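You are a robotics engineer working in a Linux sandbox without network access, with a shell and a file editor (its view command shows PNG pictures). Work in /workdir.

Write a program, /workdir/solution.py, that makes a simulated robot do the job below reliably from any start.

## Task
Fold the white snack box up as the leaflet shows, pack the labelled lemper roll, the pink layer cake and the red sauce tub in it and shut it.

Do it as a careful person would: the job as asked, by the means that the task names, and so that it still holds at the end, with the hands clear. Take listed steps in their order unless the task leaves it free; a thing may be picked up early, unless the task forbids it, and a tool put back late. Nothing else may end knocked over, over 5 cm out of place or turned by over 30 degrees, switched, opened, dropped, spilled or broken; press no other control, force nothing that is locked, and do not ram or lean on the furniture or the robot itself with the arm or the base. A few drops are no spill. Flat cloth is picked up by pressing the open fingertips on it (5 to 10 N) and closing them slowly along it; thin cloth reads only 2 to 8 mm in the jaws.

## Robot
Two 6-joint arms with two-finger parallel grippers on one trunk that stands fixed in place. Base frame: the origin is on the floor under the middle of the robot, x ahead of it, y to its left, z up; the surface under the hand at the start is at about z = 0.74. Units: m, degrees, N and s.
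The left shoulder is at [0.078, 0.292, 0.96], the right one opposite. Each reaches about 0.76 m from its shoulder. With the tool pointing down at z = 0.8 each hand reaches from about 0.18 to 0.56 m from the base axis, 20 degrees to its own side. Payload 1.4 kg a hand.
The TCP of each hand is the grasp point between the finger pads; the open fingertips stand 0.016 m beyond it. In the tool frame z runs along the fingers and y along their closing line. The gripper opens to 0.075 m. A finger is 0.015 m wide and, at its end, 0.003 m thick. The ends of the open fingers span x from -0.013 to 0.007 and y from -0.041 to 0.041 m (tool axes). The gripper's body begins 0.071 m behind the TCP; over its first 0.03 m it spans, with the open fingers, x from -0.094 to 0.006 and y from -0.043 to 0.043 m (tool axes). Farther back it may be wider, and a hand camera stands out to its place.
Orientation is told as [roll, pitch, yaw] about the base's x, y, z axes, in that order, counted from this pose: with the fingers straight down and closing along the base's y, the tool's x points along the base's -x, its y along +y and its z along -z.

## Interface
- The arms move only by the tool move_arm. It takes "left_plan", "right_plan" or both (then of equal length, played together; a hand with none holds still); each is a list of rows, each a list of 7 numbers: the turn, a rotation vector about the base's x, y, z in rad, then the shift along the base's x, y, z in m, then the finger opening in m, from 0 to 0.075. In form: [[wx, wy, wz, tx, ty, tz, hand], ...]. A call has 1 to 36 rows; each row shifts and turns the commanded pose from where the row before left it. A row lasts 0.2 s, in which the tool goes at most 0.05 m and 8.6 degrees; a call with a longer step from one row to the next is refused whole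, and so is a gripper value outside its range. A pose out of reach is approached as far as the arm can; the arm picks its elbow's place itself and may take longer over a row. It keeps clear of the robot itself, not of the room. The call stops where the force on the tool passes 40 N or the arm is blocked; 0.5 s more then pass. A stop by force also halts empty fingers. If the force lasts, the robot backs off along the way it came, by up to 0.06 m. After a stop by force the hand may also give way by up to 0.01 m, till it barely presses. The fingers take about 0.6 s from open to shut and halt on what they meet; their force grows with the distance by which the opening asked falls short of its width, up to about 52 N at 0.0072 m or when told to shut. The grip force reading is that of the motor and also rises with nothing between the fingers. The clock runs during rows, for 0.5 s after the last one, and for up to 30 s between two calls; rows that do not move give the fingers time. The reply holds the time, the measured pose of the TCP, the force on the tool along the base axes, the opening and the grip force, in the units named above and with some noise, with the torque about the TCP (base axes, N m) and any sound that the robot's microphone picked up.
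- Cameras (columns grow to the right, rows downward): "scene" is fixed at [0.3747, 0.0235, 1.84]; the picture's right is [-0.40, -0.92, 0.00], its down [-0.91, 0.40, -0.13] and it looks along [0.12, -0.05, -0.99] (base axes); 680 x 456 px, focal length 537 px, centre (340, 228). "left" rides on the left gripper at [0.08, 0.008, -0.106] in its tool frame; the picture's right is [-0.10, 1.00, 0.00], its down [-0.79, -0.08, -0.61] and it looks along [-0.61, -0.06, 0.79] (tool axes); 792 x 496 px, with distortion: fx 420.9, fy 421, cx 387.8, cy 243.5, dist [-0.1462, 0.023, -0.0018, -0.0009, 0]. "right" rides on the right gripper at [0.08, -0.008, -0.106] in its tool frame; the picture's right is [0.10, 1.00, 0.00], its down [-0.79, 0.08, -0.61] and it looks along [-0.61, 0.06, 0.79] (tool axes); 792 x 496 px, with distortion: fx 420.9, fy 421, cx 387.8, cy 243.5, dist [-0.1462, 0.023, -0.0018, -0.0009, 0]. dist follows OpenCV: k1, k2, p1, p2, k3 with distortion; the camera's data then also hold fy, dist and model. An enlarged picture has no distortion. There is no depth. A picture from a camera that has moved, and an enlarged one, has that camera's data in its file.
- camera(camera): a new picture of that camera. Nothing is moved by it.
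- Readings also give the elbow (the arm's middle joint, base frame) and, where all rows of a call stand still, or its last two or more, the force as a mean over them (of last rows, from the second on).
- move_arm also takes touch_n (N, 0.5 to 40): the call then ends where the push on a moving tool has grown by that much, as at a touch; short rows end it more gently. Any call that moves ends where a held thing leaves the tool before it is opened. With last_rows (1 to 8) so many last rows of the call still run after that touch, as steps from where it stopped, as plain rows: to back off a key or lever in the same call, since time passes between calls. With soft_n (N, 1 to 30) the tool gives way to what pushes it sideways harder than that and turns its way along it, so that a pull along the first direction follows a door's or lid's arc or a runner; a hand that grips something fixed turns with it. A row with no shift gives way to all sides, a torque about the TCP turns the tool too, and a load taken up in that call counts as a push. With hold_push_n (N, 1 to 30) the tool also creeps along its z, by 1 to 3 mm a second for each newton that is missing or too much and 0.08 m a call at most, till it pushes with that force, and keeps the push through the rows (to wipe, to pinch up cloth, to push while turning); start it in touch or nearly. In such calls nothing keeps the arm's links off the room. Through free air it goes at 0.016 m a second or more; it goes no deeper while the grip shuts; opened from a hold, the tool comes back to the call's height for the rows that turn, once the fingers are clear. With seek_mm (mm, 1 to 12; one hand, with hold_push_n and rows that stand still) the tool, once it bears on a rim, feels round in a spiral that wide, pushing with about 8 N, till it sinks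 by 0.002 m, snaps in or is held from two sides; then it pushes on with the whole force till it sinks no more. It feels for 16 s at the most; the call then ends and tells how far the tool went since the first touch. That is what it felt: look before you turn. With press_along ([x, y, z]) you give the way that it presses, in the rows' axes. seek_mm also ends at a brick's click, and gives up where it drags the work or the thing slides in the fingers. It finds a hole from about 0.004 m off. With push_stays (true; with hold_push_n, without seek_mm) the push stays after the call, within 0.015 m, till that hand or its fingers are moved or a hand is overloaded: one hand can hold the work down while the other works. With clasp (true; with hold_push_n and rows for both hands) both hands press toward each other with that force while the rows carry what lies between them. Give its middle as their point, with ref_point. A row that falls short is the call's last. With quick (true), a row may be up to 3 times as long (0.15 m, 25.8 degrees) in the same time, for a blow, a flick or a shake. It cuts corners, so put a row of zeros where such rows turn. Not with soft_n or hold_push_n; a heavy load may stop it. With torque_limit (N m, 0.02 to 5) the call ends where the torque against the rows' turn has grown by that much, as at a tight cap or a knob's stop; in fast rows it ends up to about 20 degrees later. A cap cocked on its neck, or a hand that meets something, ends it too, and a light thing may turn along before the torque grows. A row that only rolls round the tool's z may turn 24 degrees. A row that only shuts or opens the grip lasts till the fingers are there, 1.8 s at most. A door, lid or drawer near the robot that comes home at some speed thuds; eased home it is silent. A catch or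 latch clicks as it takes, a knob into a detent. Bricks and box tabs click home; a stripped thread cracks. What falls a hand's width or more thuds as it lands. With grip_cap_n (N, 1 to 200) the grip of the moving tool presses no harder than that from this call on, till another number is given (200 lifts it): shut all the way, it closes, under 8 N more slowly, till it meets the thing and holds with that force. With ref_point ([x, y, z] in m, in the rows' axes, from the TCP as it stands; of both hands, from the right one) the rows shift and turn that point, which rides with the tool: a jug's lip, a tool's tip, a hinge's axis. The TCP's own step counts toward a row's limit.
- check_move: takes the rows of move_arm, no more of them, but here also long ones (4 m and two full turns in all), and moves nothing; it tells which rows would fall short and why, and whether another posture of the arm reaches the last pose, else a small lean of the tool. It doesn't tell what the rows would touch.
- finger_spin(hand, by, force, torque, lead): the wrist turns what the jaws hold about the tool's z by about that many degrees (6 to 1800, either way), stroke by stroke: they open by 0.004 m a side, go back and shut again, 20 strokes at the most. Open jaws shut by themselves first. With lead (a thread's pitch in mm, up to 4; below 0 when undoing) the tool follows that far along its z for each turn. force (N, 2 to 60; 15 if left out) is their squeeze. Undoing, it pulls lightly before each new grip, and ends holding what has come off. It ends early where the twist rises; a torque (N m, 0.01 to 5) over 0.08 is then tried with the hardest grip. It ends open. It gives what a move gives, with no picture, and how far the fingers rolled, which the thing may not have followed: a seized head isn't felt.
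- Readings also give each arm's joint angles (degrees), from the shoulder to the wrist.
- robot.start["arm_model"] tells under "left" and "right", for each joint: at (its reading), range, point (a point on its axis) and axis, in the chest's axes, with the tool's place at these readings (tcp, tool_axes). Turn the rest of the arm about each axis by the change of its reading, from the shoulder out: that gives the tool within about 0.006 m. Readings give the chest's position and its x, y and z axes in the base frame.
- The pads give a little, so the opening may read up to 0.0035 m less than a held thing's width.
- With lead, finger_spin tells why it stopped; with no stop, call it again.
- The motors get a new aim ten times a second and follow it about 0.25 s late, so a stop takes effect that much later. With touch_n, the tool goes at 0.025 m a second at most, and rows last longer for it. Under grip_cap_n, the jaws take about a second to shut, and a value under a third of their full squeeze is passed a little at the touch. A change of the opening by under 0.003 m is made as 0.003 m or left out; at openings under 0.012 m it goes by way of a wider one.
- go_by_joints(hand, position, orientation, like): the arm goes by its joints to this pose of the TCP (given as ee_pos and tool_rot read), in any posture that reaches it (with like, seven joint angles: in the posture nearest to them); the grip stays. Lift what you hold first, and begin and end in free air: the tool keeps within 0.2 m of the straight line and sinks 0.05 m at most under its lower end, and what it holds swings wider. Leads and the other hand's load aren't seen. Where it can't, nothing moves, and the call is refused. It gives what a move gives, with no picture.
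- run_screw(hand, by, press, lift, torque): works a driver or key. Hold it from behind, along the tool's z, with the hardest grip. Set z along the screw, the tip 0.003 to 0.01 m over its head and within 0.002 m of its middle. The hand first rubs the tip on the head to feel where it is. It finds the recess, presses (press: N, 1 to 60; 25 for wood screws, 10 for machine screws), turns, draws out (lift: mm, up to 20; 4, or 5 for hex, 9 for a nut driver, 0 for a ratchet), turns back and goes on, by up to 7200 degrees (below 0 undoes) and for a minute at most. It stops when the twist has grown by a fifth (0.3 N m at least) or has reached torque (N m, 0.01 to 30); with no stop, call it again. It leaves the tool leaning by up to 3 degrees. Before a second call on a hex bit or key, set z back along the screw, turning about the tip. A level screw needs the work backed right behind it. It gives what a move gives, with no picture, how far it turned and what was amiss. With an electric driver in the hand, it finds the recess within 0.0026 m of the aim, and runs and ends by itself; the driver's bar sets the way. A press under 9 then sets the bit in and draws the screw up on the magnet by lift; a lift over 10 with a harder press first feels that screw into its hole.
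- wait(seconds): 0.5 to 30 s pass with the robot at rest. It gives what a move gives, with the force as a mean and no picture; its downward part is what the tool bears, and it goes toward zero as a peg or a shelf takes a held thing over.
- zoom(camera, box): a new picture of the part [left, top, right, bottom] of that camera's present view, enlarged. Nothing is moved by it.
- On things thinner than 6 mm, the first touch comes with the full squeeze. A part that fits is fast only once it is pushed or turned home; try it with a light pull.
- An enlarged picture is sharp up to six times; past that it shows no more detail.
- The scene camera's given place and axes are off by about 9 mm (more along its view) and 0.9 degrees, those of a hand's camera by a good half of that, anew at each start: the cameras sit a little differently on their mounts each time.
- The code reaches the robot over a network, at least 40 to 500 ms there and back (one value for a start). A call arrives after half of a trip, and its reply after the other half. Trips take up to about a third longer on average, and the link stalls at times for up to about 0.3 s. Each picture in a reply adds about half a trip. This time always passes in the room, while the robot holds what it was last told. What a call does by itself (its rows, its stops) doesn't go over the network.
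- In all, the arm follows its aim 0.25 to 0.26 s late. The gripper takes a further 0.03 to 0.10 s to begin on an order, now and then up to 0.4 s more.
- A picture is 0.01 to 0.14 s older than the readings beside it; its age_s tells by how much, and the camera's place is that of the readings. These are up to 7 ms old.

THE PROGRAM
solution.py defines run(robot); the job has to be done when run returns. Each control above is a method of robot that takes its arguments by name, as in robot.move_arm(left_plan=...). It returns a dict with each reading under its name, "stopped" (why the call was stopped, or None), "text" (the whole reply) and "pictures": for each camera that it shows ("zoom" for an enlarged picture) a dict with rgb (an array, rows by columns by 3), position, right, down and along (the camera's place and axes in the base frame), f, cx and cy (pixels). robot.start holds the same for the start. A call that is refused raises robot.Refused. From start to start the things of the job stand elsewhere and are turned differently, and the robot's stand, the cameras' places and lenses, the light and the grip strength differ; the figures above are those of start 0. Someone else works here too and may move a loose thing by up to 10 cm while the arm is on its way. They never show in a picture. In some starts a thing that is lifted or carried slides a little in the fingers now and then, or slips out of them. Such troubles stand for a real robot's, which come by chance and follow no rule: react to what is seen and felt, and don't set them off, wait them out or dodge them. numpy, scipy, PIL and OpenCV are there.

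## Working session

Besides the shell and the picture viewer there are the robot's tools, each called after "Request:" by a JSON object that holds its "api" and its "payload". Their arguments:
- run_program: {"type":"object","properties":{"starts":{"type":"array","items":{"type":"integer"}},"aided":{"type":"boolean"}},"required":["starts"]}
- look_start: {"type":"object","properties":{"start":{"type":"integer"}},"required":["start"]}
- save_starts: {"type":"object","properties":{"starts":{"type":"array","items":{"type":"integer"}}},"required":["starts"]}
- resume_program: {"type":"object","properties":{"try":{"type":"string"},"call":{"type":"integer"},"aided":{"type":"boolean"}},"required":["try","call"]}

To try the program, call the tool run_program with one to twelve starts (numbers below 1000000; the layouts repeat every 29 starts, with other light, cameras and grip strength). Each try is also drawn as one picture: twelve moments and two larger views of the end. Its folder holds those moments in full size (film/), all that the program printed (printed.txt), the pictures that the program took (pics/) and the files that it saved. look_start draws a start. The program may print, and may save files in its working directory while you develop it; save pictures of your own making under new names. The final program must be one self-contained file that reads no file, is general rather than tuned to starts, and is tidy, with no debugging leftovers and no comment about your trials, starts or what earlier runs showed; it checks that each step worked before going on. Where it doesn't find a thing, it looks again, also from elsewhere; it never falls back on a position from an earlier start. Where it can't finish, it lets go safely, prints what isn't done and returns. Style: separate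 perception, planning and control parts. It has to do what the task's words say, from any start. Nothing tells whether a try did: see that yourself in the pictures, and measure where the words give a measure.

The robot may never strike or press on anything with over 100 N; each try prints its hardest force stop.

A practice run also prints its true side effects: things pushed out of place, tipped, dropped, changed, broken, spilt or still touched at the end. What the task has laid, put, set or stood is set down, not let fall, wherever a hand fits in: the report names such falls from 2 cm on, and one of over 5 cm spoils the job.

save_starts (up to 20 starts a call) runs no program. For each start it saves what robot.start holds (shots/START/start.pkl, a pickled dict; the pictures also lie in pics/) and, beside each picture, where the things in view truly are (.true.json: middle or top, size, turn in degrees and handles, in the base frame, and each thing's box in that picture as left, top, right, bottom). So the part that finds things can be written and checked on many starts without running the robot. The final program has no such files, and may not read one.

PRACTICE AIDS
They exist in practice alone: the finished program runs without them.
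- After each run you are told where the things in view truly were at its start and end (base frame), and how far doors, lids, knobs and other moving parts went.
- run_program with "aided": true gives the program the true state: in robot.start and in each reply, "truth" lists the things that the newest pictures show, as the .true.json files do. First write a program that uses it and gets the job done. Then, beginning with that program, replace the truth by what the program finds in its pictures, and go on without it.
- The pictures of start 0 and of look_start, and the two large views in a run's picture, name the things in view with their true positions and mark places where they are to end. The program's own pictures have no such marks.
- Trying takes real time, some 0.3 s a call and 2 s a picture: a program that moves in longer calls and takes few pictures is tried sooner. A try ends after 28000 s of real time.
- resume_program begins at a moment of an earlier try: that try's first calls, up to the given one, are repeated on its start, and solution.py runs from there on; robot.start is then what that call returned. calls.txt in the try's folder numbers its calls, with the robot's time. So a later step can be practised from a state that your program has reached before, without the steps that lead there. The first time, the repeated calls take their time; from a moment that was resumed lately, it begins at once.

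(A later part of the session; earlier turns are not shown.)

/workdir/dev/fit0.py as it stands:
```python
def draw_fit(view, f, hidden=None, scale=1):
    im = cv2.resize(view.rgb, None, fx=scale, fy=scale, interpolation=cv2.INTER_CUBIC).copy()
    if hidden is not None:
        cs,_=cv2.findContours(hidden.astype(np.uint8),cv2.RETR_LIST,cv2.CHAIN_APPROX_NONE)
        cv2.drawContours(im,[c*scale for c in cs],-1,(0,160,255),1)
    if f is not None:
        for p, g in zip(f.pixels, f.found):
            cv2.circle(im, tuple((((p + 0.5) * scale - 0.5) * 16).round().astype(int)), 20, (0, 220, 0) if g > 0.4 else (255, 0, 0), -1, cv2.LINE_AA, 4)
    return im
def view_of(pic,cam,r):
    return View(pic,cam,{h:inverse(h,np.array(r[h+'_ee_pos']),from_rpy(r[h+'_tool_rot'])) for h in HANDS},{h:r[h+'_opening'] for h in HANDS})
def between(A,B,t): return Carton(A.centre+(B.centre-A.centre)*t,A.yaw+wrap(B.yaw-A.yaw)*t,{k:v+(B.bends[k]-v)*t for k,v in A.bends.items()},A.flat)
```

```bash
cd /workdir && cat src/e_control.py src/f_senses.py; cat /tmp/exp_tuck.py; cat /tmp/variant.py; cat /tmp/stub.py; cat dev/R.py
```

```text
# ----------------------------------------------------------------------------
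# Control
# ----------------------------------------------------------------------------
class Stopped(Setback):
    """The robot ended a move early."""


class Arms:
    """Moves the soft arms: a force is made by commanding a pose beyond the one that the hand is to have."""

    def __init__(self, robot, estimate):
        self.robot, self.estimate, self.reading = robot, estimate, robot.start
        self.command, self.aim, self.clicks = {}, {}, 0
        self.adrift = set(HANDS)
        for hand in HANDS:
            self.anchor(hand, self.reading[hand + '_opening'])

    def joints(self, hand):
        return inverse(hand, np.array(self.reading[hand + '_ee_pos']), from_rpy(self.reading[hand + '_tool_rot']))

    def opening(self, hand):
        return self.reading[hand + '_opening']

    def grip_force(self, hand):
        return self.reading[hand + '_grip_force']

    def anchor(self, hand, opening):
        """Takes the pose of a hand that touches nothing as its command."""
        q = self.joints(hand)
        self.command[hand] = q
        self.aim[hand] = aim_of(hand, q + self.estimate.joint_error(hand, q), opening)

    def spring_torques(self, hand):
        return JOINT_STIFFNESS * (self.command[hand] - self.joints(hand))

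    def actual(self, hand):
        """The present aim with the place, axes and force that the hand truly has."""
        q, aim, torques = self.joints(hand), self.aim[hand], self.spring_torques(hand)
        p, R, joints, axes = arm_links(hand, q + self.estimate.joint_error(hand, q) - JOINT_GIVE * torques)
        point = p + R @ aim.offset
        trust = vec(1, 1, 1, 4, 4, 4)
        force = np.linalg.lstsq(np.cross(axes, point - joints) * trust[:, None], torques * trust, rcond=None)[0]
        return aim.but(point=point, axes=R, force=force)

    def lag(self, hand):
        """Where the hand truly is, as seen from its aim."""
        return self.actual(hand).point - self.aim[hand].point

    def command_for(self, hand, aim):
        """The joint angles to ask for; an aim just beyond the arm's range is approached as far as may be."""
        close = []
        for near in drawn_in(hand, aim):
            q = near.joints(hand)
            if q is not None:
                q = near.command(hand, q) - self.estimate.joint_error(hand, q)
            if joint_margin(q) > 0:
                return q
            close += [q] if joint_margin(q) > -6 else []
        if not close:
            raise Setback('a pose is out of reach of the %s hand' % hand)
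        return np.clip(close[0], JOINT_RANGE[:, 0] + 0.005, JOINT_RANGE[:, 1] - 0.005)

    def follow(self, paths, pace=0.012, **options):
        """Leads hands through their lists of aims in step, by at most `pace` metres of command a row."""
        count = max(len(path) for path in paths.values())
        stations = {hand: [self.aim[hand]] + path + path[-1:] * (count - len(path)) for hand, path in paths.items()}
        steps = {hand: [] for hand in paths}
        for i in range(count):
            ends = {hand: (steps[hand][-1][1] if steps[hand] else self.command[hand],
                           self.command_for(hand, stations[hand][i + 1])) for hand in paths}
            rows = max(self.rows_between(hand, *ends[hand], pace) for hand in paths)
            for hand in paths:
                a, b = stations[hand][i:i + 2]
                slack = ends[hand][0] - self.command_for(hand, a)
                for share in np.linspace(0, 1, rows + 1)[1:]:
                    aim = a.towards(b, share)
                    steps[hand].append((aim, self.command_for(hand, aim) + slack * (1 - share)))
        self.play(steps, **options)

    def swing(self, paths, pace=0.04):
        """Takes hands through their lists of aims in free air, straight by the joints."""
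        count = max(len(path) for path in paths.values())
        steps = {hand: [(self.aim[hand], self.command[hand])] for hand in paths}
        for i in range(count):
            aims = {hand: path[min(i, len(path) - 1)] for hand, path in paths.items()}
            ends = {hand: (steps[hand][-1][1], self.command_for(hand, aims[hand])) for hand in paths}
            rows = max(self.rows_between(hand, *ends[hand], pace) for hand in paths)
            for hand, (a, b) in ends.items():
                steps[hand] += [(aims[hand], a + (b - a) * share) for share in np.linspace(0, 1, rows + 1)[1:]]
        self.play({hand: way[1:] for hand, way in steps.items()})

    @staticmethod
    def rows_between(hand, a, b, pace):
        poses = [forward(hand, a + (b - a) * share) for share in np.linspace(0, 1, 7)]
        shift = max(np.linalg.norm(v[0] - u[0]) for u, v in zip(poses, poses[1:]))
        twist = max(np.linalg.norm(log_rot(v[1] @ u[1].T)) for u, v in zip(poses, poses[1:]))
        return int(np.ceil(6 * max(shift / pace, np.degrees(twist) / min(7.0, 500 * pace), 0.01)))

    def play(self, steps, in_order=lambda: True, **options):
        """Sends lists of (aim, commanded joints) to the robot, a row each. Where something leaves the fingers, they go
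        on if all is still `in_order`."""
        done, lapses = 0, 0
        while done < max(map(len, steps.values())):
            idle = {hand: [(self.aim[hand], self.command[hand])] * max(map(len, steps.values())) for hand in HANDS}
            ways = {hand: way[done:done + 36] for hand, way in steps.items()}
            plans = {hand + '_plan': self.rows(hand, way) for hand, way in ways.items()}
            stop = self.ask(self.robot.move_arm, **plans, **options)
            self.aim.update({hand: way[-1][0] for hand, way in ways.items()})
            if stop:
                if 'left the tool' not in stop or lapses > 5 or not in_order():
                    raise Stopped(stop)
                row = done + int(re.search(r'row (\d+)', stop).group(1)) - 1
                steps, done, lapses = self.rejoined({**idle, **steps}, row), 0, lapses + 1
                continue
            self.command.update({hand: way[-1][1] for hand, way in ways.items()})
            if 'out of reach' in self.reading['text']:
                self.adrift.update(steps)
                raise Setback('a pose was out of reach')
            done += 36

    def rows(self, hand, way):
        poses = [forward(hand, q) for q in [self.command[hand]] + [q for _, q in way]]
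        return [[float(v) for v in (*log_rot(b[1] @ a[1].T), *(b[0] - a[0]), aim.opening)]
                for a, b, (aim, _) in zip(poses, poses[1:], way)]

    def ask(self, control, **arguments):
        """Makes a call and tells why it was stopped, if it was. A stop makes both measured poses the commands."""
        try:
            self.reading = control(**arguments)
        except self.robot.Refused as refusal:
            raise Setback('the robot refused a move (%s)' % refusal)
        self.clicks += self.reading['text'].count('click')
        if self.reading['stopped']:
            self.command, self.adrift = {hand: self.joints(hand) for hand in HANDS}, set(HANDS)
        return self.reading['stopped']

    def wait(self, seconds):
        if self.ask(self.robot.wait, seconds=seconds):
            raise Stopped(self.reading['stopped'])

    def settle(self, hand):
        """Friction leaves a free hand short of its aim; asking for as much more brings it there."""
        q, aim = self.joints(hand), self.aim[hand]
        position, axes = forward(hand, q + self.estimate.joint_error(hand, q))
        self.follow({hand: [aim.shifted(np.clip(aim.point - position - axes @ aim.offset, -0.005, 0.005))]})

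    def escape(self, hand, opening):
        """Opens the fingers and lifts the hand straight up, wherever it is."""
        rows = [[0, 0, 0, 0, 0, rise, opening] for rise in [0] * 3 + [0.02] * 6]
        self.ask(self.robot.move_arm, **{hand + '_plan': rows})
        self.anchor(hand, opening)
        self.adrift.add(hand)

    def rejoined(self, steps, row):
        """The steps from a row on, after rows that lead there from the present commands."""
        count = max(self.rows_between(hand, self.command[hand], way[row][1], 0.02) for hand, way in steps.items())
        return {hand: [(way[row][0], self.command[hand] + (way[row][1] - self.command[hand]) * k / count)
                       for k in range(1, count)] + way[row:] for hand, way in steps.items()}

    def realign(self, hand):
        """A stop leaves the robot's command known only roughly; a move to an absolute pose in free air mends that."""
        if hand in self.adrift or np.linalg.norm(self.lag(hand)) > 0.025:
            position, axes = forward(hand, self.command[hand])
            if self.ask(self.robot.go_by_joints, hand=hand, position=position.tolist(),
                        orientation=to_rpy(axes).tolist(),
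                        like=self.reading[hand + '_joint angles']):
                raise Stopped(self.reading['stopped'])
            self.adrift.discard(hand)


# ----------------------------------------------------------------------------
# Looking
# ----------------------------------------------------------------------------
NEAR_SEARCH = WIDE_SEARCH[1:]
FINE_SEARCH = ((8, (4, 3, 2)), WIDE_SEARCH[-1])


class Eyes:
    """Takes pictures and feeds them to the estimate."""

    def __init__(self, robot, arms):
        self.robot, self.arms, self.estimate = robot, arms, arms.estimate
        self.scene = self.wrap(robot.start['pictures']['scene'], 'scene')
        self.white, self.tabletop = {}, Tabletop()

    def wrap(self, picture, camera):
        view = View(picture, camera, {h: self.arms.joints(h) for h in HANDS}, {h: self.arms.opening(h) for h in HANDS})
        self.estimate.aim_view(view)
        return view

    def view(self, camera):
        return self.wrap(self.robot.camera(camera=camera)['pictures'][camera], camera)

    def close_up(self, points):
        """An enlarged picture from the scene camera that takes in the points."""
        self.estimate.aim_view(self.scene)
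        pixels, size = self.scene.project(points)[0], self.scene.size
        half = size * np.clip(((np.ptp(pixels, axis=0) + 24) / size).max(), 0.17, 1.0) / 2
        middle = np.clip((pixels.min(0) + pixels.max(0)) / 2, half, size - half)
        box = [int(v) for v in (*(middle - half), *(middle + half))]
        return self.wrap(self.robot.zoom(camera='scene', box=box)['pictures']['zoom'], 'scene')

    def shadow(self, hand, aim):
        """The share of the work's area that an arm at an aim hides from the scene camera."""
        area = self.scene.cover([WORK_PLACE.centre + cuboid((-0.16, 0.22), (-0.26, 0.26), (0,))])
        return self.scene.cover(robot_pieces(hand, aim.joints(hand), aim.opening), 5)[area].mean()

    def box_view(self):
        return self.close_up(carton_points(self.estimate.carton()))

    def refine(self, view, search=NEAR_SEARCH, least=0.55):
        hidden = self.estimate.robot_cover(view)
        fit = self.estimate.fit_carton(view, hidden, self.estimate.x, search)
        if fit is None or fit.score < least:
            return None
        self.estimate.accept(fit)
        if view.camera not in self.white and fit.weight.sum() > 40:
            self.white[view.camera] = card_colour(view, hidden, self.estimate.carton())
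        return fit

    def search_box(self, view, twists, least=0.55):
        """Looks for the box all over a view, turned by any of the twists. What is found from afar counts only if an
        enlarged picture bears it out."""
        found = find_carton(view, self.estimate.robot_cover(view), self.estimate.carton(), twists, self.tabletop)
        if found is None:
            return False
        known, afar = (self.estimate.x.copy(), self.estimate.cov.copy()), view.camera == 'scene'
        self.estimate.expect_place(found.centre, found.yaw, 0.02, 4)
        if self.refine(view, FINE_SEARCH if afar else WIDE_SEARCH, least):
            if self.refine(self.box_view(), least=0.35 if afar else least) or not afar:
                return True
        self.estimate.x, self.estimate.cov = known
        return False

    def measure_bend(self, view, crease, low, high):
        """Finds a crease's angle within a range; None where the view doesn't show it."""
        angles = np.arange(low, high + 0.1, 1.0)
        evidence = self.estimate.scan_bend(view, self.estimate.robot_cover(view), crease, angles)
        if evidence.max() < 5.5:
            return None
        self.estimate.expect_bend(crease, angles[evidence.argmax()], 3)
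        self.refine(view, least=0.45)
        return self.estimate.carton().bends[crease]

    def measure_by_outline(self, view, crease, low, high):
        """Finds a crease's angle within a range from the carton's outline against the table."""
        angles = np.arange(high, low - 0.1, -2.0)
        hidden = self.estimate.robot_cover(view)
        return angles[self.estimate.scan_outline(view, self.tints(view), hidden, crease, angles).argmax()]

    def shows_card(self, corners):
        """Whether mostly card is seen within a patch of the table that should be bare."""
        view = self.close_up(corners)
        patch = view.cover([corners]) & ~self.estimate.robot_cover(view)
        return self.tints(view)['pale'][patch].sum() > 0.6 * patch.sum() + 50

    def tints(self, view):
        return tint_masks(view, self.white.get(view.camera, np.percentile(view.rgb, 92, axis=(0, 1))))

    def map_table(self, views):
        for view in views:
            hidden = self.estimate.robot_cover(view)
            self.tabletop.add(view, self.tints(view), hidden)
        self.tabletop.conclude(self.estimate.carton())

    def colour_share(self, view, snack):
        """The share of a snack's outline that a view shows in the snack's own colour."""
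        inside = view.cover([snack.placed(snack.body)]) & ~self.estimate.robot_cover(view)
        return self.tints(view)[snack.colour][inside].sum() / (inside.sum() + 1)

    def spot(self, view, snack, in_place=False):
        """A snack as a view shows it, and how well it fits."""
        hidden = self.estimate.robot_cover(view)
        card = view.cover(self.estimate.carton().pieces(), 2)
        return find_snack(view, self.tints(view), hidden, card, snack, self.tabletop, in_place)
import sys,os; sys.path.insert(0,'/workdir/dev')
from R import *
import core
S=os.getcwd().split('start')[-1]
exec(open('/tmp/variant.py').read())
def run(robot):
    with open('log.txt','w',buffering=1) as f, contextlib.redirect_stdout(f):
        R=Run(robot,'115_start%s/8'%S); J=R.J
        def plan(carton,side):
            aims=variant(carton,side); hand=HAND_AT[side]; prev=J.arms.aim[hand]
            for a in aims:
                for b in ([prev.towards(a,0.5),a] if a in aims[:2] else [a]):
                    J.arms.follow({hand:[b]}); J.eyes.box_view(); R.note('tuck')
                prev=a
            raise KeyboardInterrupt
        core.plan_tuck=plan
        try: J.roll_side_wall(-J.bench.side)
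        except KeyboardInterrupt: pass
    print(open('log.txt').read())
variant=core.plan_tuck
import sys,os; sys.path.insert(0,'/workdir/dev')
from R import *
def run(robot): main(robot)
"""step runner with logging for the whole pipeline"""
import pickle,sys,time,os,traceback,contextlib,glob
from H import *
SN={'lemper roll':'labelled lemper roll','layer cake':'pink layer cake','sauce tub':'red sauce tub'}
class Run:
    def __init__(s,robot,mark=None):
        if mark:
            m=pickle.load(open('/workdir/runs/'+mark+'.pkl','rb')); s.spy=Spy(robot,m['n'],m['start'],m['true'],m['box']); s.spy.things=m['things']; s.J=m['J']
            s.J.arms.robot=s.J.eyes.robot=s.spy
        else:
            s.spy=Spy(robot); s.J=Job(s.spy)
        s.A,s.E,s.I=s.J.arms,s.J.estimate,s.J.eyes; s.last=dict(s.spy.true); s.k=0; s.said={}; s.hook()
    def hook(s):
        s.J.note=s.note
        def refine(view,*a,**k):
            f=Eyes.refine(s.I,view,*a,**k); s.k+=1
            g=f or s.E.fit_carton(view,s.E.robot_cover(view),s.E.x,a[0] if a else NEAR_SEARCH)
            print('[%d%s %s%s]'%(s.k,view.camera[0],g and '%.2f w%d'%(g.score,g.weight.sum()),'' if f else ' REJECTED'),end=''); Image.fromarray(draw_fit(view,g,s.E.robot_cover(view))).save('fit%02d.jpg'%s.k); return f
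        s.I.refine=refine
    def mark(s,name):
        J=s.J; J.arms.robot=J.eyes.robot=None; del J.note,s.I.refine
        pickle.dump(dict(n=s.spy.n,start=s.spy.start,true=s.spy.true,box=s.spy.box,things=s.spy.things,J=J),open('%s.pkl'%name,'wb'))
        J.arms.robot=J.eyes.robot=s.spy; s.hook(); print('MARK',name,'call',s.spy.n,'t=%.0f'%getattr(s.spy,'time',0))
    def note(s,text):
        C=s.E.carton()
        if text.startswith('setback'): print('!!',' < '.join('%s:%d'%(x.name,x.lineno) for x in traceback.extract_tb(sys.exc_info()[2])[:0:-1]))
        if text.startswith('measured'):
            k=eval(text[9:text.rindex(' ')]) if '(' in text else text.split()[1]; v=text.split()[-1]; text='measured %s %s true %s'%(tag(k),v[:4],s.spy.angles(k))
        if not text.startswith(('snacks','seen','gripped','set down','trouble','has force')): Lab.note(s,text)
        else:
            print('#%d %s'%(s.spy.n,text),end='')
            for n,k in s.J.loose.items():
                t=s.spy.things.get(SN[n]); key=(tuple(k.foot),t and tuple(t['centre'])); same=s.said.get(n)==key; s.said[n]=key
                if t and not same: print(' %s at %s err(%.0f,%.0f,%.0f) z%.0f tilt%s'%(n[-4:],(np.array(t['centre'][:2])*1e3).round().astype(int),*((k.foot-t['centre'])[:2]*1e3),0 if k.round else wrap(k.yaw-t['yaw'],180),(t['centre'][2]-TABLE-k.size[2]/2)*1e3,t.get('tilt')),end='')
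            print(' open',[round(s.A.opening(h)*1e3,1) for h in HANDS])
        if text=='looked':
            bad=['%s %.0f/%.0f'%(tag(k),C.bends[k],v) for k,v in s.spy.true.items() if abs(C.bends[k]-v)>5 and k in s.spy.seen]
            if bad: print('      est/true',', '.join(bad))
def main(robot,last=99,mark=None):
    """mark='075/13': go on after step 13 of run 075 at this start"""
    with open('log.txt','w',buffering=1) as f, contextlib.redirect_stdout(f):
        R=Run(robot,mark and mark.replace('/','_start%s/'%os.getcwd().split('start')[-1])); first=int(mark.split('/')[1])+1 if mark else 0; res='ok'
        for i,(name,step) in list(enumerate(job_steps(R.J)))[first:last+1]:
            print('==',i,name)
            try: R.J.persist(step); R.mark(i)
            except Exception as e:
                print('!!',' < '.join('%s:%d'%(x.name,x.lineno) for x in traceback.extract_tb(e.__traceback__)[:1:-1]),repr(e)); res='FAILED in %d %s at call %d: %r'%(i,name,R.spy.n,e); R.I.view('scene'); R.note('failed'); break
            if i==0: T=R.J.tabletop; print('side',R.J.bench.side); m=np.dstack([T.bare*90+(T.extent>0)*60,(T.extent>0)*100,T.covered*80]).astype(np.uint8); m[T.cells(T.fixtures)]=255; Image.fromarray(m[::-1,::-1]).save('map.png')
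        R.I.view('scene'); print('END',res,'|',R.spy.angles())
    print(res,'| setbacks',open('log.txt').read().count('setback:'),'|',R.spy.angles(*[k for k in ('lid','flap') if k in R.spy.true]))
```

```bash
cd /workdir && grep -n "== 9" -A14 runs/115_start178/log.txt | cut -c1-260; ls runs | tail -8; for r in runs/117_start178 runs/118_start178; do [ -f $r/log.txt ] && cut -c1-240 $r/log.txt; done; sed -n 1,80p dev/H.py
```

```text
91:== 9 roll the second side wall in
92-[62s 0.79 w240]#216 looked l(-86,-68,94)F(-0,-0,1)o21 r(94,-40,66)F(1,1,-8)o9 box d(-9,-8,1) | 
93-#218 tilted l(-252,5,22)F(-1,-0,0)o0 r(105,-37,66)F(0,0,1)o9 box d(-5,-2,0) tilt7 | 
94-#221 laid over lag -3 l(-44,1,70)F(-0,-0,-2)o72 r(100,-38,66)F(-0,-0,-7)o9 box d(0,-3,-1) | o-=79.9 r-=90.3 i-=12.1
95-#223 tucked l(-80,27,40)F(2,12,-14)o64 r(102,-37,66)F(-1,-0,-7)o9 box d(6,5,-5) | fe-=89.7 be-=87.1 o-=66.2 r-=24.2 i-=93.4
96-#226 shut 50 l(-80,28,40)F(1,12,-13)o63 r(103,-37,66)F(-1,-0,-7)o9 box d(6,6,-5) | fe-=87.7 r-=21.2 i-=96.5
97-#229 press l(-83,-32,69)F(-2,1,-26)o62 r(103,-36,66)F(-1,-1,-7)o9 box d(6,6,-5) | 
98-#231 press l(-83,-31,70)F(-2,1,-26)o62 r(103,-36,66)F(-1,-1,-7)o9 box d(6,6,-5) | 
99-#233 press l(-84,-32,68)F(-2,1,-25)o62 r(102,-36,66)F(-1,-1,-7)o9 box d(6,6,-5) | 
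100-#235 press l(-84,-31,69)F(-2,1,-26)o62 r(102,-36,66)F(-1,-1,-7)o9 box d(6,6,-5) | 
101-#237 press l(-84,-31,69)F(-2,1,-26)o62 r(102,-36,66)F(-1,-1,-7)o9 box d(6,6,-5) | 
102-!! roll_side_wall:2491 < <lambda>:2631
103-#237 setback: the tabs of a side wall did not click home l(-84,-31,69)F(-2,1,-26)o62 r(102,-36,66)F(-1,-1,-7)o9 box d(6,6,-5) | 
104-Trying again: the tabs of a side wall did not click home.
105-[63s 0.61 w348]#240 looked r(92,-41,66)F(-1,-0,-7)o9 box d(-8,-8,1) | i+=89.7 o-=45.0? r-=46.4? i-=56.8?
115_start177
115_start178
115_start179
115_start219
115_start97
116_start219
117_start219
118_start178
[1s 0.79 w239]#216 looked l(-87,-69,94)F(-1,-0,1)o21 r(94,-40,66)F(1,1,-8)o9 box d(-9,-8,1) | 
#218 tilted l(-252,6,23)F(-0,-0,-0)o0 r(106,-37,66)F(0,-0,1)o9 box d(-4,-2,0) tilt7 | 
#221 laid over lag -3 l(-42,2,70)F(-0,-0,-2)o72 r(99,-38,66)F(-0,-0,-8)o9 box d(-1,-2,-1) | o-=80.2 r-=89.9 i-=11.6
#223 tuck l(-61,2,65)F(0,1,-5)o72 r(99,-38,66)F(-0,-0,-8)o9 box d(-1,-2,-1) | i-=16.8
#225 tuck l(-78,2,57)F(1,2,-5)o72 r(100,-38,66)F(-0,0,-8)o9 box d(-1,-2,-1) | o-=81.4 r-=75.9 i-=39.9
#227 tuck l(-67,6,51)F(-0,1,-4)o63 r(99,-38,66)F(-0,0,-8)o9 box d(-1,-2,-1) | r-=70.5 i-=49.2
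#229 tuck l(-66,6,42)F(-0,1,-3)o56 r(99,-38,66)F(-0,0,-8)o9 box d(-1,-2,-1) | o-=85.8 r-=79.7 i-=47.1
#231 tuck l(-68,16,30)F(0,1,-2)o50 r(99,-38,66)F(-0,0,-8)o9 box d(-1,-2,-1) | fe-=89.4 o-=88.0 r-=90.6 i-=45.7
#233 tuck l(-69,28,22)F(1,2,-3)o50 r(99,-38,66)F(-0,0,-8)o9 box d(0,-2,-1) | o-=88.7 r-=97.8 i-=44.6
#235 tuck l(-77,34,22)F(-0,0,1)o28 r(100,-38,66)F(-0,0,-8)o9 box d(0,-2,-1) | i-=61.5
#237 tuck l(-81,35,23)F(-1,-0,2)o18 r(100,-37,66)F(-0,-0,-7)o9 box d(1,-1,-2) | r-=77.4 i-=92.7
"""harness for experiments on the simulator"""
import pickle,sys,time
from core import *
import core
from PIL import Image
np.set_printoptions(precision=1,suppress=True,linewidth=200)
exec(open('/workdir/dev/fit0.py').read())
SHORT={'front wall':'front','back wall':'back','lid':'lid','tuck flap':'flap'}
for w,s in (('right',1),('left',-1)):
    for a,b in (('front ear',)*2,('back ear',)*2,('outer wall','outer'),('wall top','rim'),('inner wall','inner'),('lid wing','wing')): SHORT[w+' '+a]=(b,s)
def tag(k): return k if isinstance(k,str) else ''.join(w[0] for w in k[0].split())+'+-'[k[1]<0]
class Spy:
    def __init__(s,robot,n=0,start=None,true=None,box=None):
        s.r=robot; s.n=n; s.start=robot.start if start is None else start; s.true=true or {}; s.box=box; s.things={}; s.Refused=robot.Refused; s.log=[]; s.take(robot.start)
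    def take(s,r):
        s.seen=set()
        for t in r.get('truth',()):
            if 'now' in t: s.true[SHORT[t['name'][16:]]]=t['now']; s.seen.add(SHORT[t['name'][16:]])
            elif t['name']=='white snack box': s.box=t
            else: s.things[t['name']]=t
    def __getattr__(s,name):
        def call(**k):
            s.n+=1; r=getattr(s.r,name)(**k); s.take(r)
            if 'left_ee_pos' in r:
                s.time=r['time_s']
                for l in r['text'].split('\n'):
                    if not l.startswith(('left_','right_','chest','time','stops so far','left joints','right joints')): print('  NOTE',s.n,l[:200])
            return r
        return call
    def angles(s,*keys): return ' '.join('%s=%.1f%s'%(tag(k),s.true[k],'' if k in s.seen else '?') for k in (keys or CREASES) if k in s.true and (keys or abs(s.true[k])>0.7))
    def place(s): return 'box %s yaw %s tilt %s'%((np.array(s.box['centre'])*1e3).round().astype(int),s.box['yaw'],s.box['tilt']) if s.box else ''
class Lab:
    def __init__(s,robot,mark=None):
        if mark:
            m=pickle.load(open(f'/workdir/marks/{mark}.pkl','rb')); s.spy=Spy(robot,m['n'],m['start'],m['true'],m['box']); s.E=m['E']; vars(s.E).setdefault('flat','base'); s.extra=m['extra']
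            s.J=Job(s.spy); s.A=s.J.arms; s.I=s.J.eyes; s.J.estimate=s.A.estimate=s.I.estimate=s.E; vars(s.A).update(m['A']); vars(s.J).update(m.get('J',{}))
        else:
            s.spy=Spy(robot); s.J=Job(s.spy); s.E=s.J.estimate; s.A=s.J.arms; s.I=s.J.eyes; s.extra={}
        s.k=0; s.keys=(); s.last={}; s.J.note=s.note
    def mark(s,name):
        pickle.dump(dict(n=s.spy.n,start=s.spy.start,true=s.spy.true,box=s.spy.box,E=s.E,extra=s.extra,J={k:v for k,v in vars(s.J).items() if k not in('robot','estimate','arms','eyes','note')},A={k:v for k,v in vars(s.A).items() if k not in('robot','estimate')}),open(f'/workdir/marks/{name}.pkl','wb')); print('MARK',name,s.spy.n)
    def show(s,text='',*keys,hands=HANDS):
        C=s.E.carton(); out=''
        for h in hands:
            a=s.A.actual(h); out+=' %s %s F%s'%(h[0],C.local(a.point),a.force@C.axes)
        print('#%d %s%s | %s'%(s.spy.n,text,out,s.spy.angles(*keys)))
    def note(s,text):
        ch=[k for k in CREASES if k in s.spy.true and abs(s.spy.true[k]-s.last.get(k,0))>0.6]; s.last.update({k:s.spy.true[k] for k in ch}); C=s.E.carton(); out=''
        for h in HANDS:
            a=s.A.actual(h); p=C.local(a.point)
            if np.abs(p).max()<260: out+=' %s(%d,%d,%d)F(%.0f,%.0f,%.0f)o%.0f'%(h[0],*p.round(),*(a.force@C.axes),s.A.opening(h)*1e3)
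        b=s.spy.box; e='' if not b else ' box d(%.0f,%.0f,%.0f)%s'%(*C.local(np.array(b['centre']))[:2],wrap(b['yaw']-C.yaw),' tilt%d'%b['tilt'] if b['tilt'] else '')
        print('#%d %s%s%s | %s'%(s.spy.n,text,out,e,s.spy.angles(*ch) if ch else ''))
    def cheat(s,spread=0.7):
        for k,v in s.spy.true.items(): s.E.expect_bend(k,v,spread)
    def keep(s,view,fit=None):
        s.k+=1; Image.fromarray(draw_fit(view,fit,s.E.robot_cover(view))).save('fit%02d.png'%s.k)
    def report(s):
        C=s.E.carton(); print('   est',(C.centre[:2]*1e3),round(C.yaw,1),s.spy.place(),'|',' '.join('%s=%.1f'%(tag(k),v) for k,v in C.bends.items() if abs(v)>0.7))
    def expect(s,C):
        s.E.flat=C.flat; s.E.expect_place(C.centre,C.yaw,0.01,2)
        for k,v in C.bends.items(): s.E.expect_bend(k,v,2)
        return C
    def sync(s,C=None):
        """true bends, place by the camera"""
        s.I.view('scene'); s.cheat(); 
        if s.spy.box: s.E.expect_place(np.array(s.spy.box['centre']),s.spy.box['yaw'],0.01,2)
        v=s.I.close_up(carton_points(s.E.carton())); s.cheat(); f=s.I.refine(v,least=0.3); s.keep(v,f); print('   fit',f and round(f.score,2),end=''); s.report(); return s.E.carton()

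def frame(C,head,lean,roll):
    d=lambda a:C.axes@vec(cosd(a),sind(a),0)
    z=pointing(d(head),lean); R=turn(np.cross(-Z,z)/max(np.linalg.norm(np.cross(-Z,z)),1e-9),lean)
    return tool_frame(z,x=R@d(roll))
```

```bash
cd /workdir && grep -H "laid over" runs/115_*/log.txt runs/103_*/log.txt runs/104_*/log.txt runs/105_*/log.txt 2>/dev/null | sed -e 's/runs\///' -e 's/\/log.txt//' | cut -c1-190
```

```text
115_start113:#259 laid over lag 1 l(-52,-59,36)F(0,0,-9)o2 r(39,-1,74)F(1,1,-4)o72 box d(6,9,-1) | front=90.1 be+=90.7 o+=86.1 r+=76.3 i+=18.0 o-=0.7
115_start113:#278 laid over lag -3 l(-43,0,70)F(-0,-0,-3)o72 r(102,-39,67)F(-1,0,-8)o9 box d(21,10,-4) | be-=88.9 o-=83.1 r-=88.6 i-=11.6
115_start114:#193 laid over lag -1 l(-54,-60,35)F(1,-0,-9)o2 r(40,-1,72)F(1,0,-3)o72 box d(-11,-1,2) | front=88.7 be+=89.9 o+=86.0 r+=76.9 i+=19.5 o-=0.7
115_start114:#210 laid over lag -5 l(-44,-1,69)F(-1,-0,-2)o72 r(98,-38,67)F(0,0,-8)o9 box d(-1,4,1) | o+=90.2 o-=81.1 r-=91.1 i-=11.5
115_start177:#213 laid over lag 0 l(-51,-59,37)F(1,0,-9)o2 r(42,0,73)F(0,1,-4)o72 box d(-12,16,1) | front=88.6 be+=91.5 o+=86.4 r+=77.5 i+=16.1 o-=0.7
115_start177:#228 laid over lag -2 l(-43,0,71)F(-0,0,-3)o72 r(100,-37,66)F(-0,-1,-7)o9 box d(1,20,-1) | o+=90.3 be-=88.8 o-=82.4 r-=87.5 i-=11.7
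115_start178:#204 laid over lag -0 l(-53,-60,38)F(1,0,-10)o2 r(39,1,73)F(1,0,-3)o72 box d(-11,-7,1) | front=89.4 be+=91.3 o+=86.6 r+=76.9 i+=17.5 o-=0.7
115_start178:#221 laid over lag -3 l(-44,1,70)F(-0,-0,-2)o72 r(100,-38,66)F(-0,-0,-7)o9 box d(0,-3,-1) | o-=79.9 r-=90.3 i-=12.1
115_start178:#245 laid over lag -13 l(-51,-12,60)F(0,1,-2)o72 r(86,-43,67)F(0,0,-7)o9 box d(-17,-15,3) | o-=30.3
115_start178:#265 laid over lag -13 l(-51,-11,60)F(0,0,-1)o72 r(91,-13,54)F(0,-2,-9)o9 box d(-7,-12,1) | o-=26.0
115_start178:#285 laid over lag -12 l(-49,-10,61)F(-0,0,-2)o72 r(88,-10,53)F(0,-2,-8)o9 box d(-10,-9,1) | o-=28.3
115_start178:#305 laid over lag -12 l(-51,-12,61)F(0,1,-2)o72 r(90,-11,52)F(0,-1,-9)o9 box d(-8,-10,1) | o-=26.6
115_start179:#197 laid over lag 1 l(-41,0,74)F(-0,1,-4)o72 r(52,-60,36)F(-1,0,-9)o2 box d(-0,2,1) | front=90.1 back=78.9 o+=0.7 be-=89.3 o-=85.4 r-=73.3 i-=21.0
115_start179:#215 laid over lag -1 l(-104,-41,66)F(1,0,-8)o9 r(44,3,72)F(0,-0,-3)o72 box d(-16,13,3) tilt1 | o+=79.3 r+=91.4 i+=11.4
115_start97:#267 laid over lag 1 l(-54,-60,36)F(1,-0,-9)o2 r(41,0,74)F(0,1,-4)o72 box d(-14,-5,1) | back=78.4 be+=88.2 o+=85.0 r+=71.6 i+=23.6 o-=0.7
115_start97:#285 laid over lag -4 l(-45,1,69)F(-0,-1,-2)o72 r(101,-42,66)F(-0,-0,-7)o9 box d(-3,3,1) | o+=90.3 o-=81.2 r-=92.0 i-=11.4
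103_start104:#175 laid over lag 1 l(-51,-64,36)F(1,0,-9)o2 r(43,-1,74)F(0,1,-5)o73 box d(5,5,-1) | front=88.2 back=79.1 be+=90.7 o+=86.1 r+=73.8 i+=20.3 o-=0.7
103_start104:#192 laid over lag -3 l(-44,-2,71)F(-0,0,-3)o73 r(101,-38,67)F(-0,0,-8)o9 box d(16,13,-3) | o+=90.3 be-=88.5 o-=79.1 r-=91.3 i-=11.5
103_start105:#203 laid over lag 2 l(-41,-2,75)F(0,1,-5)o72 r(53,-63,36)F(-1,0,-10)o2 box d(2,5,-0) | front=88.5 o+=0.7 be-=90.4 o-=85.9 r-=74.8 i-=18.3
103_start105:#220 laid over lag -4 l(-102,-38,66)F(1,1,-9)o9 r(45,-3,69)F(0,0,-3)o72 box d(-11,14,2) | be+=88.9 o+=83.7 r+=88.6 i+=11.5 o-=90.3
103_start114:#188 laid over lag 1 l(-52,-58,37)F(1,0,-9)o2 r(40,0,74)F(0,1,-4)o72 box d(-10,-1,2) | front=89.0 be+=90.7 o+=86.2 r+=76.9 i+=17.5 o-=0.7
103_start114:#205 laid over lag -3 l(-42,2,70)F(-1,-0,-2)o72 r(97,-40,67)F(0,1,-8)o9 box d(-1,2,1) | o+=90.3 o-=81.1 r-=89.1 i-=11.7
103_start115:#179 laid over lag 0 l(-53,-63,34)F(1,0,-9)o2 r(41,2,73)F(0,0,-3)o72 box d(1,-1,-1) | front=87.7 be+=90.2 o+=85.9 r+=76.5 i+=18.4 o-=0.7
103_start115:#194 laid over lag -3 l(-44,1,70)F(-0,-0,-3)o72 r(103,-36,67)F(-1,0,-9)o9 box d(17,5,-2) | o+=90.3 o-=81.3 r-=89.8 i-=11.4
103_start121:#203 laid over lag -1 l(-40,0,72)F(-1,0,-3)o72 r(51,-63,38)F(-1,0,-11)o2 box d(-2,-1,1) | front=88.9 o+=0.7 be-=89.8 o-=85.7 r-=75.0 i-=20.8
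103_start121:#220 laid over lag -3 l(-99,-35,66)F(0,-0,-7)o9 r(44,-1,70)F(0,-0,-3)o72 box d(-10,5,2) | be+=88.7 o+=81.5 r+=90.1 i+=11.5
103_start148:#221 laid over lag -1 l(-53,-60,35)F(0,-0,-9)o2 r(40,-1,72)F(1,0,-3)o72 box d(-8,17,1) | front=88.5 be+=91.4 o+=86.5 r+=74.9 i+=19.9 o-=0.7
103_start148:#238 laid over lag -3 l(-44,0,70)F(-0,0,-3)o71 r(99,-40,65)F(0,-0,-7)o9 box d(0,21,-0) | be-=88.7 o-=81.7 r-=89.1 i-=11.6
103_start169:#261 laid over lag -1 l(-40,-1,72)F(-1,0,-4)o72 r(50,-59,36)F(-0,-0,-8)o2 box d(-21,-3,3) | front=89.1 o+=0.7 be-=88.4 o-=84.7 r-=78.5 i-=16.7
103_start169:#276 laid over lag -3 l(-100,-39,65)F(0,-0,-7)o9 r(42,2,70)F(1,-0,-2)o72 box d(-29,-2,4) | o+=81.8 r+=88.1 i+=11.7 r-=90.9
103_start89:#211 laid over lag -1 l(-53,-62,36)F(1,0,-10)o2 r(40,1,72)F(1,0,-3)o72 box d(-2,11,0) | front=89.2 be+=88.4 o+=84.9 r+=77.5 i+=19.0 o-=0.7
103_start89:#226 laid over lag -0 l(-47,0,73)F(0,1,-5)o72 r(101,-38,66)F(-0,0,-8)o9 box d(12,17,-2) | o+=90.3 be-=88.7 o-=81.4 r-=86.5 i-=11.6
103_start94:#197 laid over lag -0 l(-53,-63,35)F(1,0,-9)o2 r(40,-2,73)F(1,1,-4)o72 box d(-5,11,0) | front=88.4 be+=93.9 o+=87.7 r+=73.2 i+=20.0 o-=0.6
103_start94:#216 laid over lag -2 l(-45,0,71)F(0,0,-3)o72 r(102,-37,66)F(-0,0,-8)o9 box d(10,18,-2) | o+=90.4 o-=83.4 r-=88.0 i-=11.5
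103_start98:#204 laid over lag 1 l(-54,-62,37)F(2,0,-10)o2 r(39,-2,75)F(0,1,-5)o72 box d(-12,13,1) | front=88.9 back=79.1 be+=91.4 o+=86.4 r+=73.9 i+=18.6 o-=0.7
103_start98:#224 laid over lag -2 l(-44,0,72)F(-0,0,-3)o72 r(100,-38,66)F(-0,0,-8)o9 box d(1,22,-0) | o-=78.5 r-=90.5 i-=11.6
105_start113:#222 laid over lag -1 l(-53,-60,34)F(1,-0,-9)o2 r(40,0,72)F(1,0,-3)o72 box d(5,6,-1) | front=90.1 be+=93.5 o+=87.7 r+=75.2 i+=19.7 o-=0.7
105_start113:#239 laid over lag -4 l(-46,-2,70)F(-0,0,-3)o72 r(100,-34,67)F(-0,-1,-7)o9 box d(20,12,-3) | o+=90.3 be-=88.9 o-=83.5 r-=88.7 i-=11.4
105_start114:#200 laid over lag -0 l(-54,-60,36)F(1,0,-9)o2 r(39,0,73)F(1,0,-3)o72 box d(-11,-1,3) | front=88.6 be+=90.1 o+=85.8 r+=75.0 i+=21.2 o-=0.7
105_start114:#217 laid over lag -2 l(-44,0,71)F(-0,0,-3)o72 r(98,-38,67)F(0,-0,-8)o9 box d(-0,5,-0) | be-=88.6 o-=80.5 r-=88.9 i-=11.6
105_start169:#268 laid over lag -1 l(-43,0,72)F(-0,1,-4)o72 r(51,-60,37)F(-1,0,-9)o2 box d(-20,-4,3) | front=89.1 back=80.8 o+=0.7 be-=88.3 o-=84.4 r-=79.4 i-=16.4
105_start169:#287 laid over lag -3 l(-101,-40,65)F(1,1,-8)o9 r(45,1,70)F(0,-0,-3)o72 box d(-32,-3,4) | be+=88.6 o+=80.3 r+=89.6 i+=11.5 o-=90.4
105_start177:#219 laid over lag 0 l(-51,-60,37)F(0,-0,-9)o2 r(42,0,74)F(0,1,-4)o72 box d(-11,15,1) | front=88.1 be+=90.7 o+=86.3 r+=77.4 i+=16.5 o-=0.7
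105_start177:#234 laid over lag -2 l(-42,1,71)F(-1,-0,-3)o72 r(101,-38,66)F(-0,0,-8)o9 box d(1,19,-1) | be-=88.9 o-=83.1 r-=87.7 i-=11.6
105_start178:#197 laid over lag 0 l(-52,-61,38)F(1,0,-10)o2 r(40,0,73)F(1,0,-4)o72 box d(-10,-8,2) | front=89.7 back=79.0 be+=91.0 o+=86.2 r+=73.2 i+=21.1 o-=0.7
105_start178:#215 laid over lag -2 l(-43,1,71)F(-0,0,-3)o72 r(99,-38,66)F(-0,0,-8)o9 box d(0,1,0) | o+=90.3 o-=81.1 r-=88.2 i-=11.7
105_start179:#199 laid over lag 2 l(-40,2,75)F(-0,0,-4)o72 r(52,-63,36)F(-1,0,-10)o2 box d(1,0,0) | front=90.0 back=78.9 o+=0.6 be-=88.2 o-=84.9 r-=73.4 i-=20.5
105_start179:#216 laid over lag -2 l(-102,-36,67)F(1,0,-8)o9 r(43,0,71)F(0,0,-3)o72 box d(-14,9,3) | o+=81.1 r+=89.4 i+=11.5
105_start185:#209 laid over lag 1 l(-54,-61,37)F(1,0,-10)o2 r(41,-2,74)F(0,1,-5)o72 box d(-10,15,1) | front=88.6 back=79.3 be+=92.3 o+=86.8 r+=74.3 i+=17.8 o-=0.7
105_start185:#226 laid over lag -3 l(-46,0,70)F(-0,-0,-3)o72 r(101,-38,66)F(-0,0,-8)o9 box d(2,22,-0) | o+=90.3 be-=88.7 o-=81.3 r-=89.8 i-=11.5
105_start191:#198 laid over lag 1 l(-52,-62,36)F(1,0,-9)o2 r(43,2,74)F(0,1,-4)o72 box d(5,6,-1) | front=88.9 be+=88.4 o+=84.9 r+=77.8 i+=17.4 o-=0.7
105_start191:#213 laid over lag -3 l(-44,0,70)F(-0,-0,-3)o72 r(100,-33,67)F(-1,-0,-8)o9 box d(16,11,-3) | be-=88.9 o-=83.8 r-=87.5 i-=11.5
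105_start20:#224 laid over lag -0 l(-53,-62,34)F(1,0,-9)o2 r(41,0,73)F(0,0,-4)o72 box d(-3,3,0) | front=88.1 be+=93.6 o+=87.6 r+=74.1 i+=20.2 o-=0.6
105_start20:#244 laid over lag -2 l(-45,-3,71)F(-0,0,-4)o72 r(103,-34,67)F(-0,-0,-8)o9 box d(11,12,-2) tilt1 | o+=90.2 o-=83.2 r-=87.7 i-=11.6
105_start37:#208 laid over lag 0 l(-41,-1,73)F(-0,1,-4)o72 r(56,-60,34)F(-1,-0,-9)o2 box d(0,7,-0) | front=88.0 o+=0.7 be-=91.7 o-=86.6 r-=73.8 i-=20.2
105_start37:#228 laid over lag -6 l(-101,-37,67)F(0,0,-8)o9 r(46,-1,67)F(0,-1,-2)o72 box d(-14,11,2) | be+=88.7 o+=81.7 r+=92.5 i+=11.7
105_start42:#272 laid over lag -1 l(-52,-61,38)F(1,0,-10)o2 r(41,0,72)F(1,0,-4)o72 box d(-12,3,1) | front=88.7 be+=88.4 o+=85.1 r+=77.0 i+=19.2 o-=0.7
105_start42:#289 laid over lag -3 l(-46,1,70)F(-0,-0,-3)o72 r(101,-38,66)F(-0,-0,-7)o9 box d(-1,9,0) | o+=90.3 be-=88.7 o-=81.6 r-=89.3 i-=11.4
105_start97:#260 laid over lag -0 l(-55,-65,33)F(0,-0,-8)o2 r(41,-2,73)F(0,1,-4)o72 box d(-16,-13,2) | front=89.0 be+=90.2 o+=85.7 r+=75.1 i+=19.7 o-=0.7
105_start97:#279 laid over lag -3 l(-45,2,70)F(-0,-0,-3)o72 r(102,-33,66)F(-0,-0,-7)o9 box d(-1,0,0) | be-=88.5 o-=79.9 r-=91.3 i-=11.4
```

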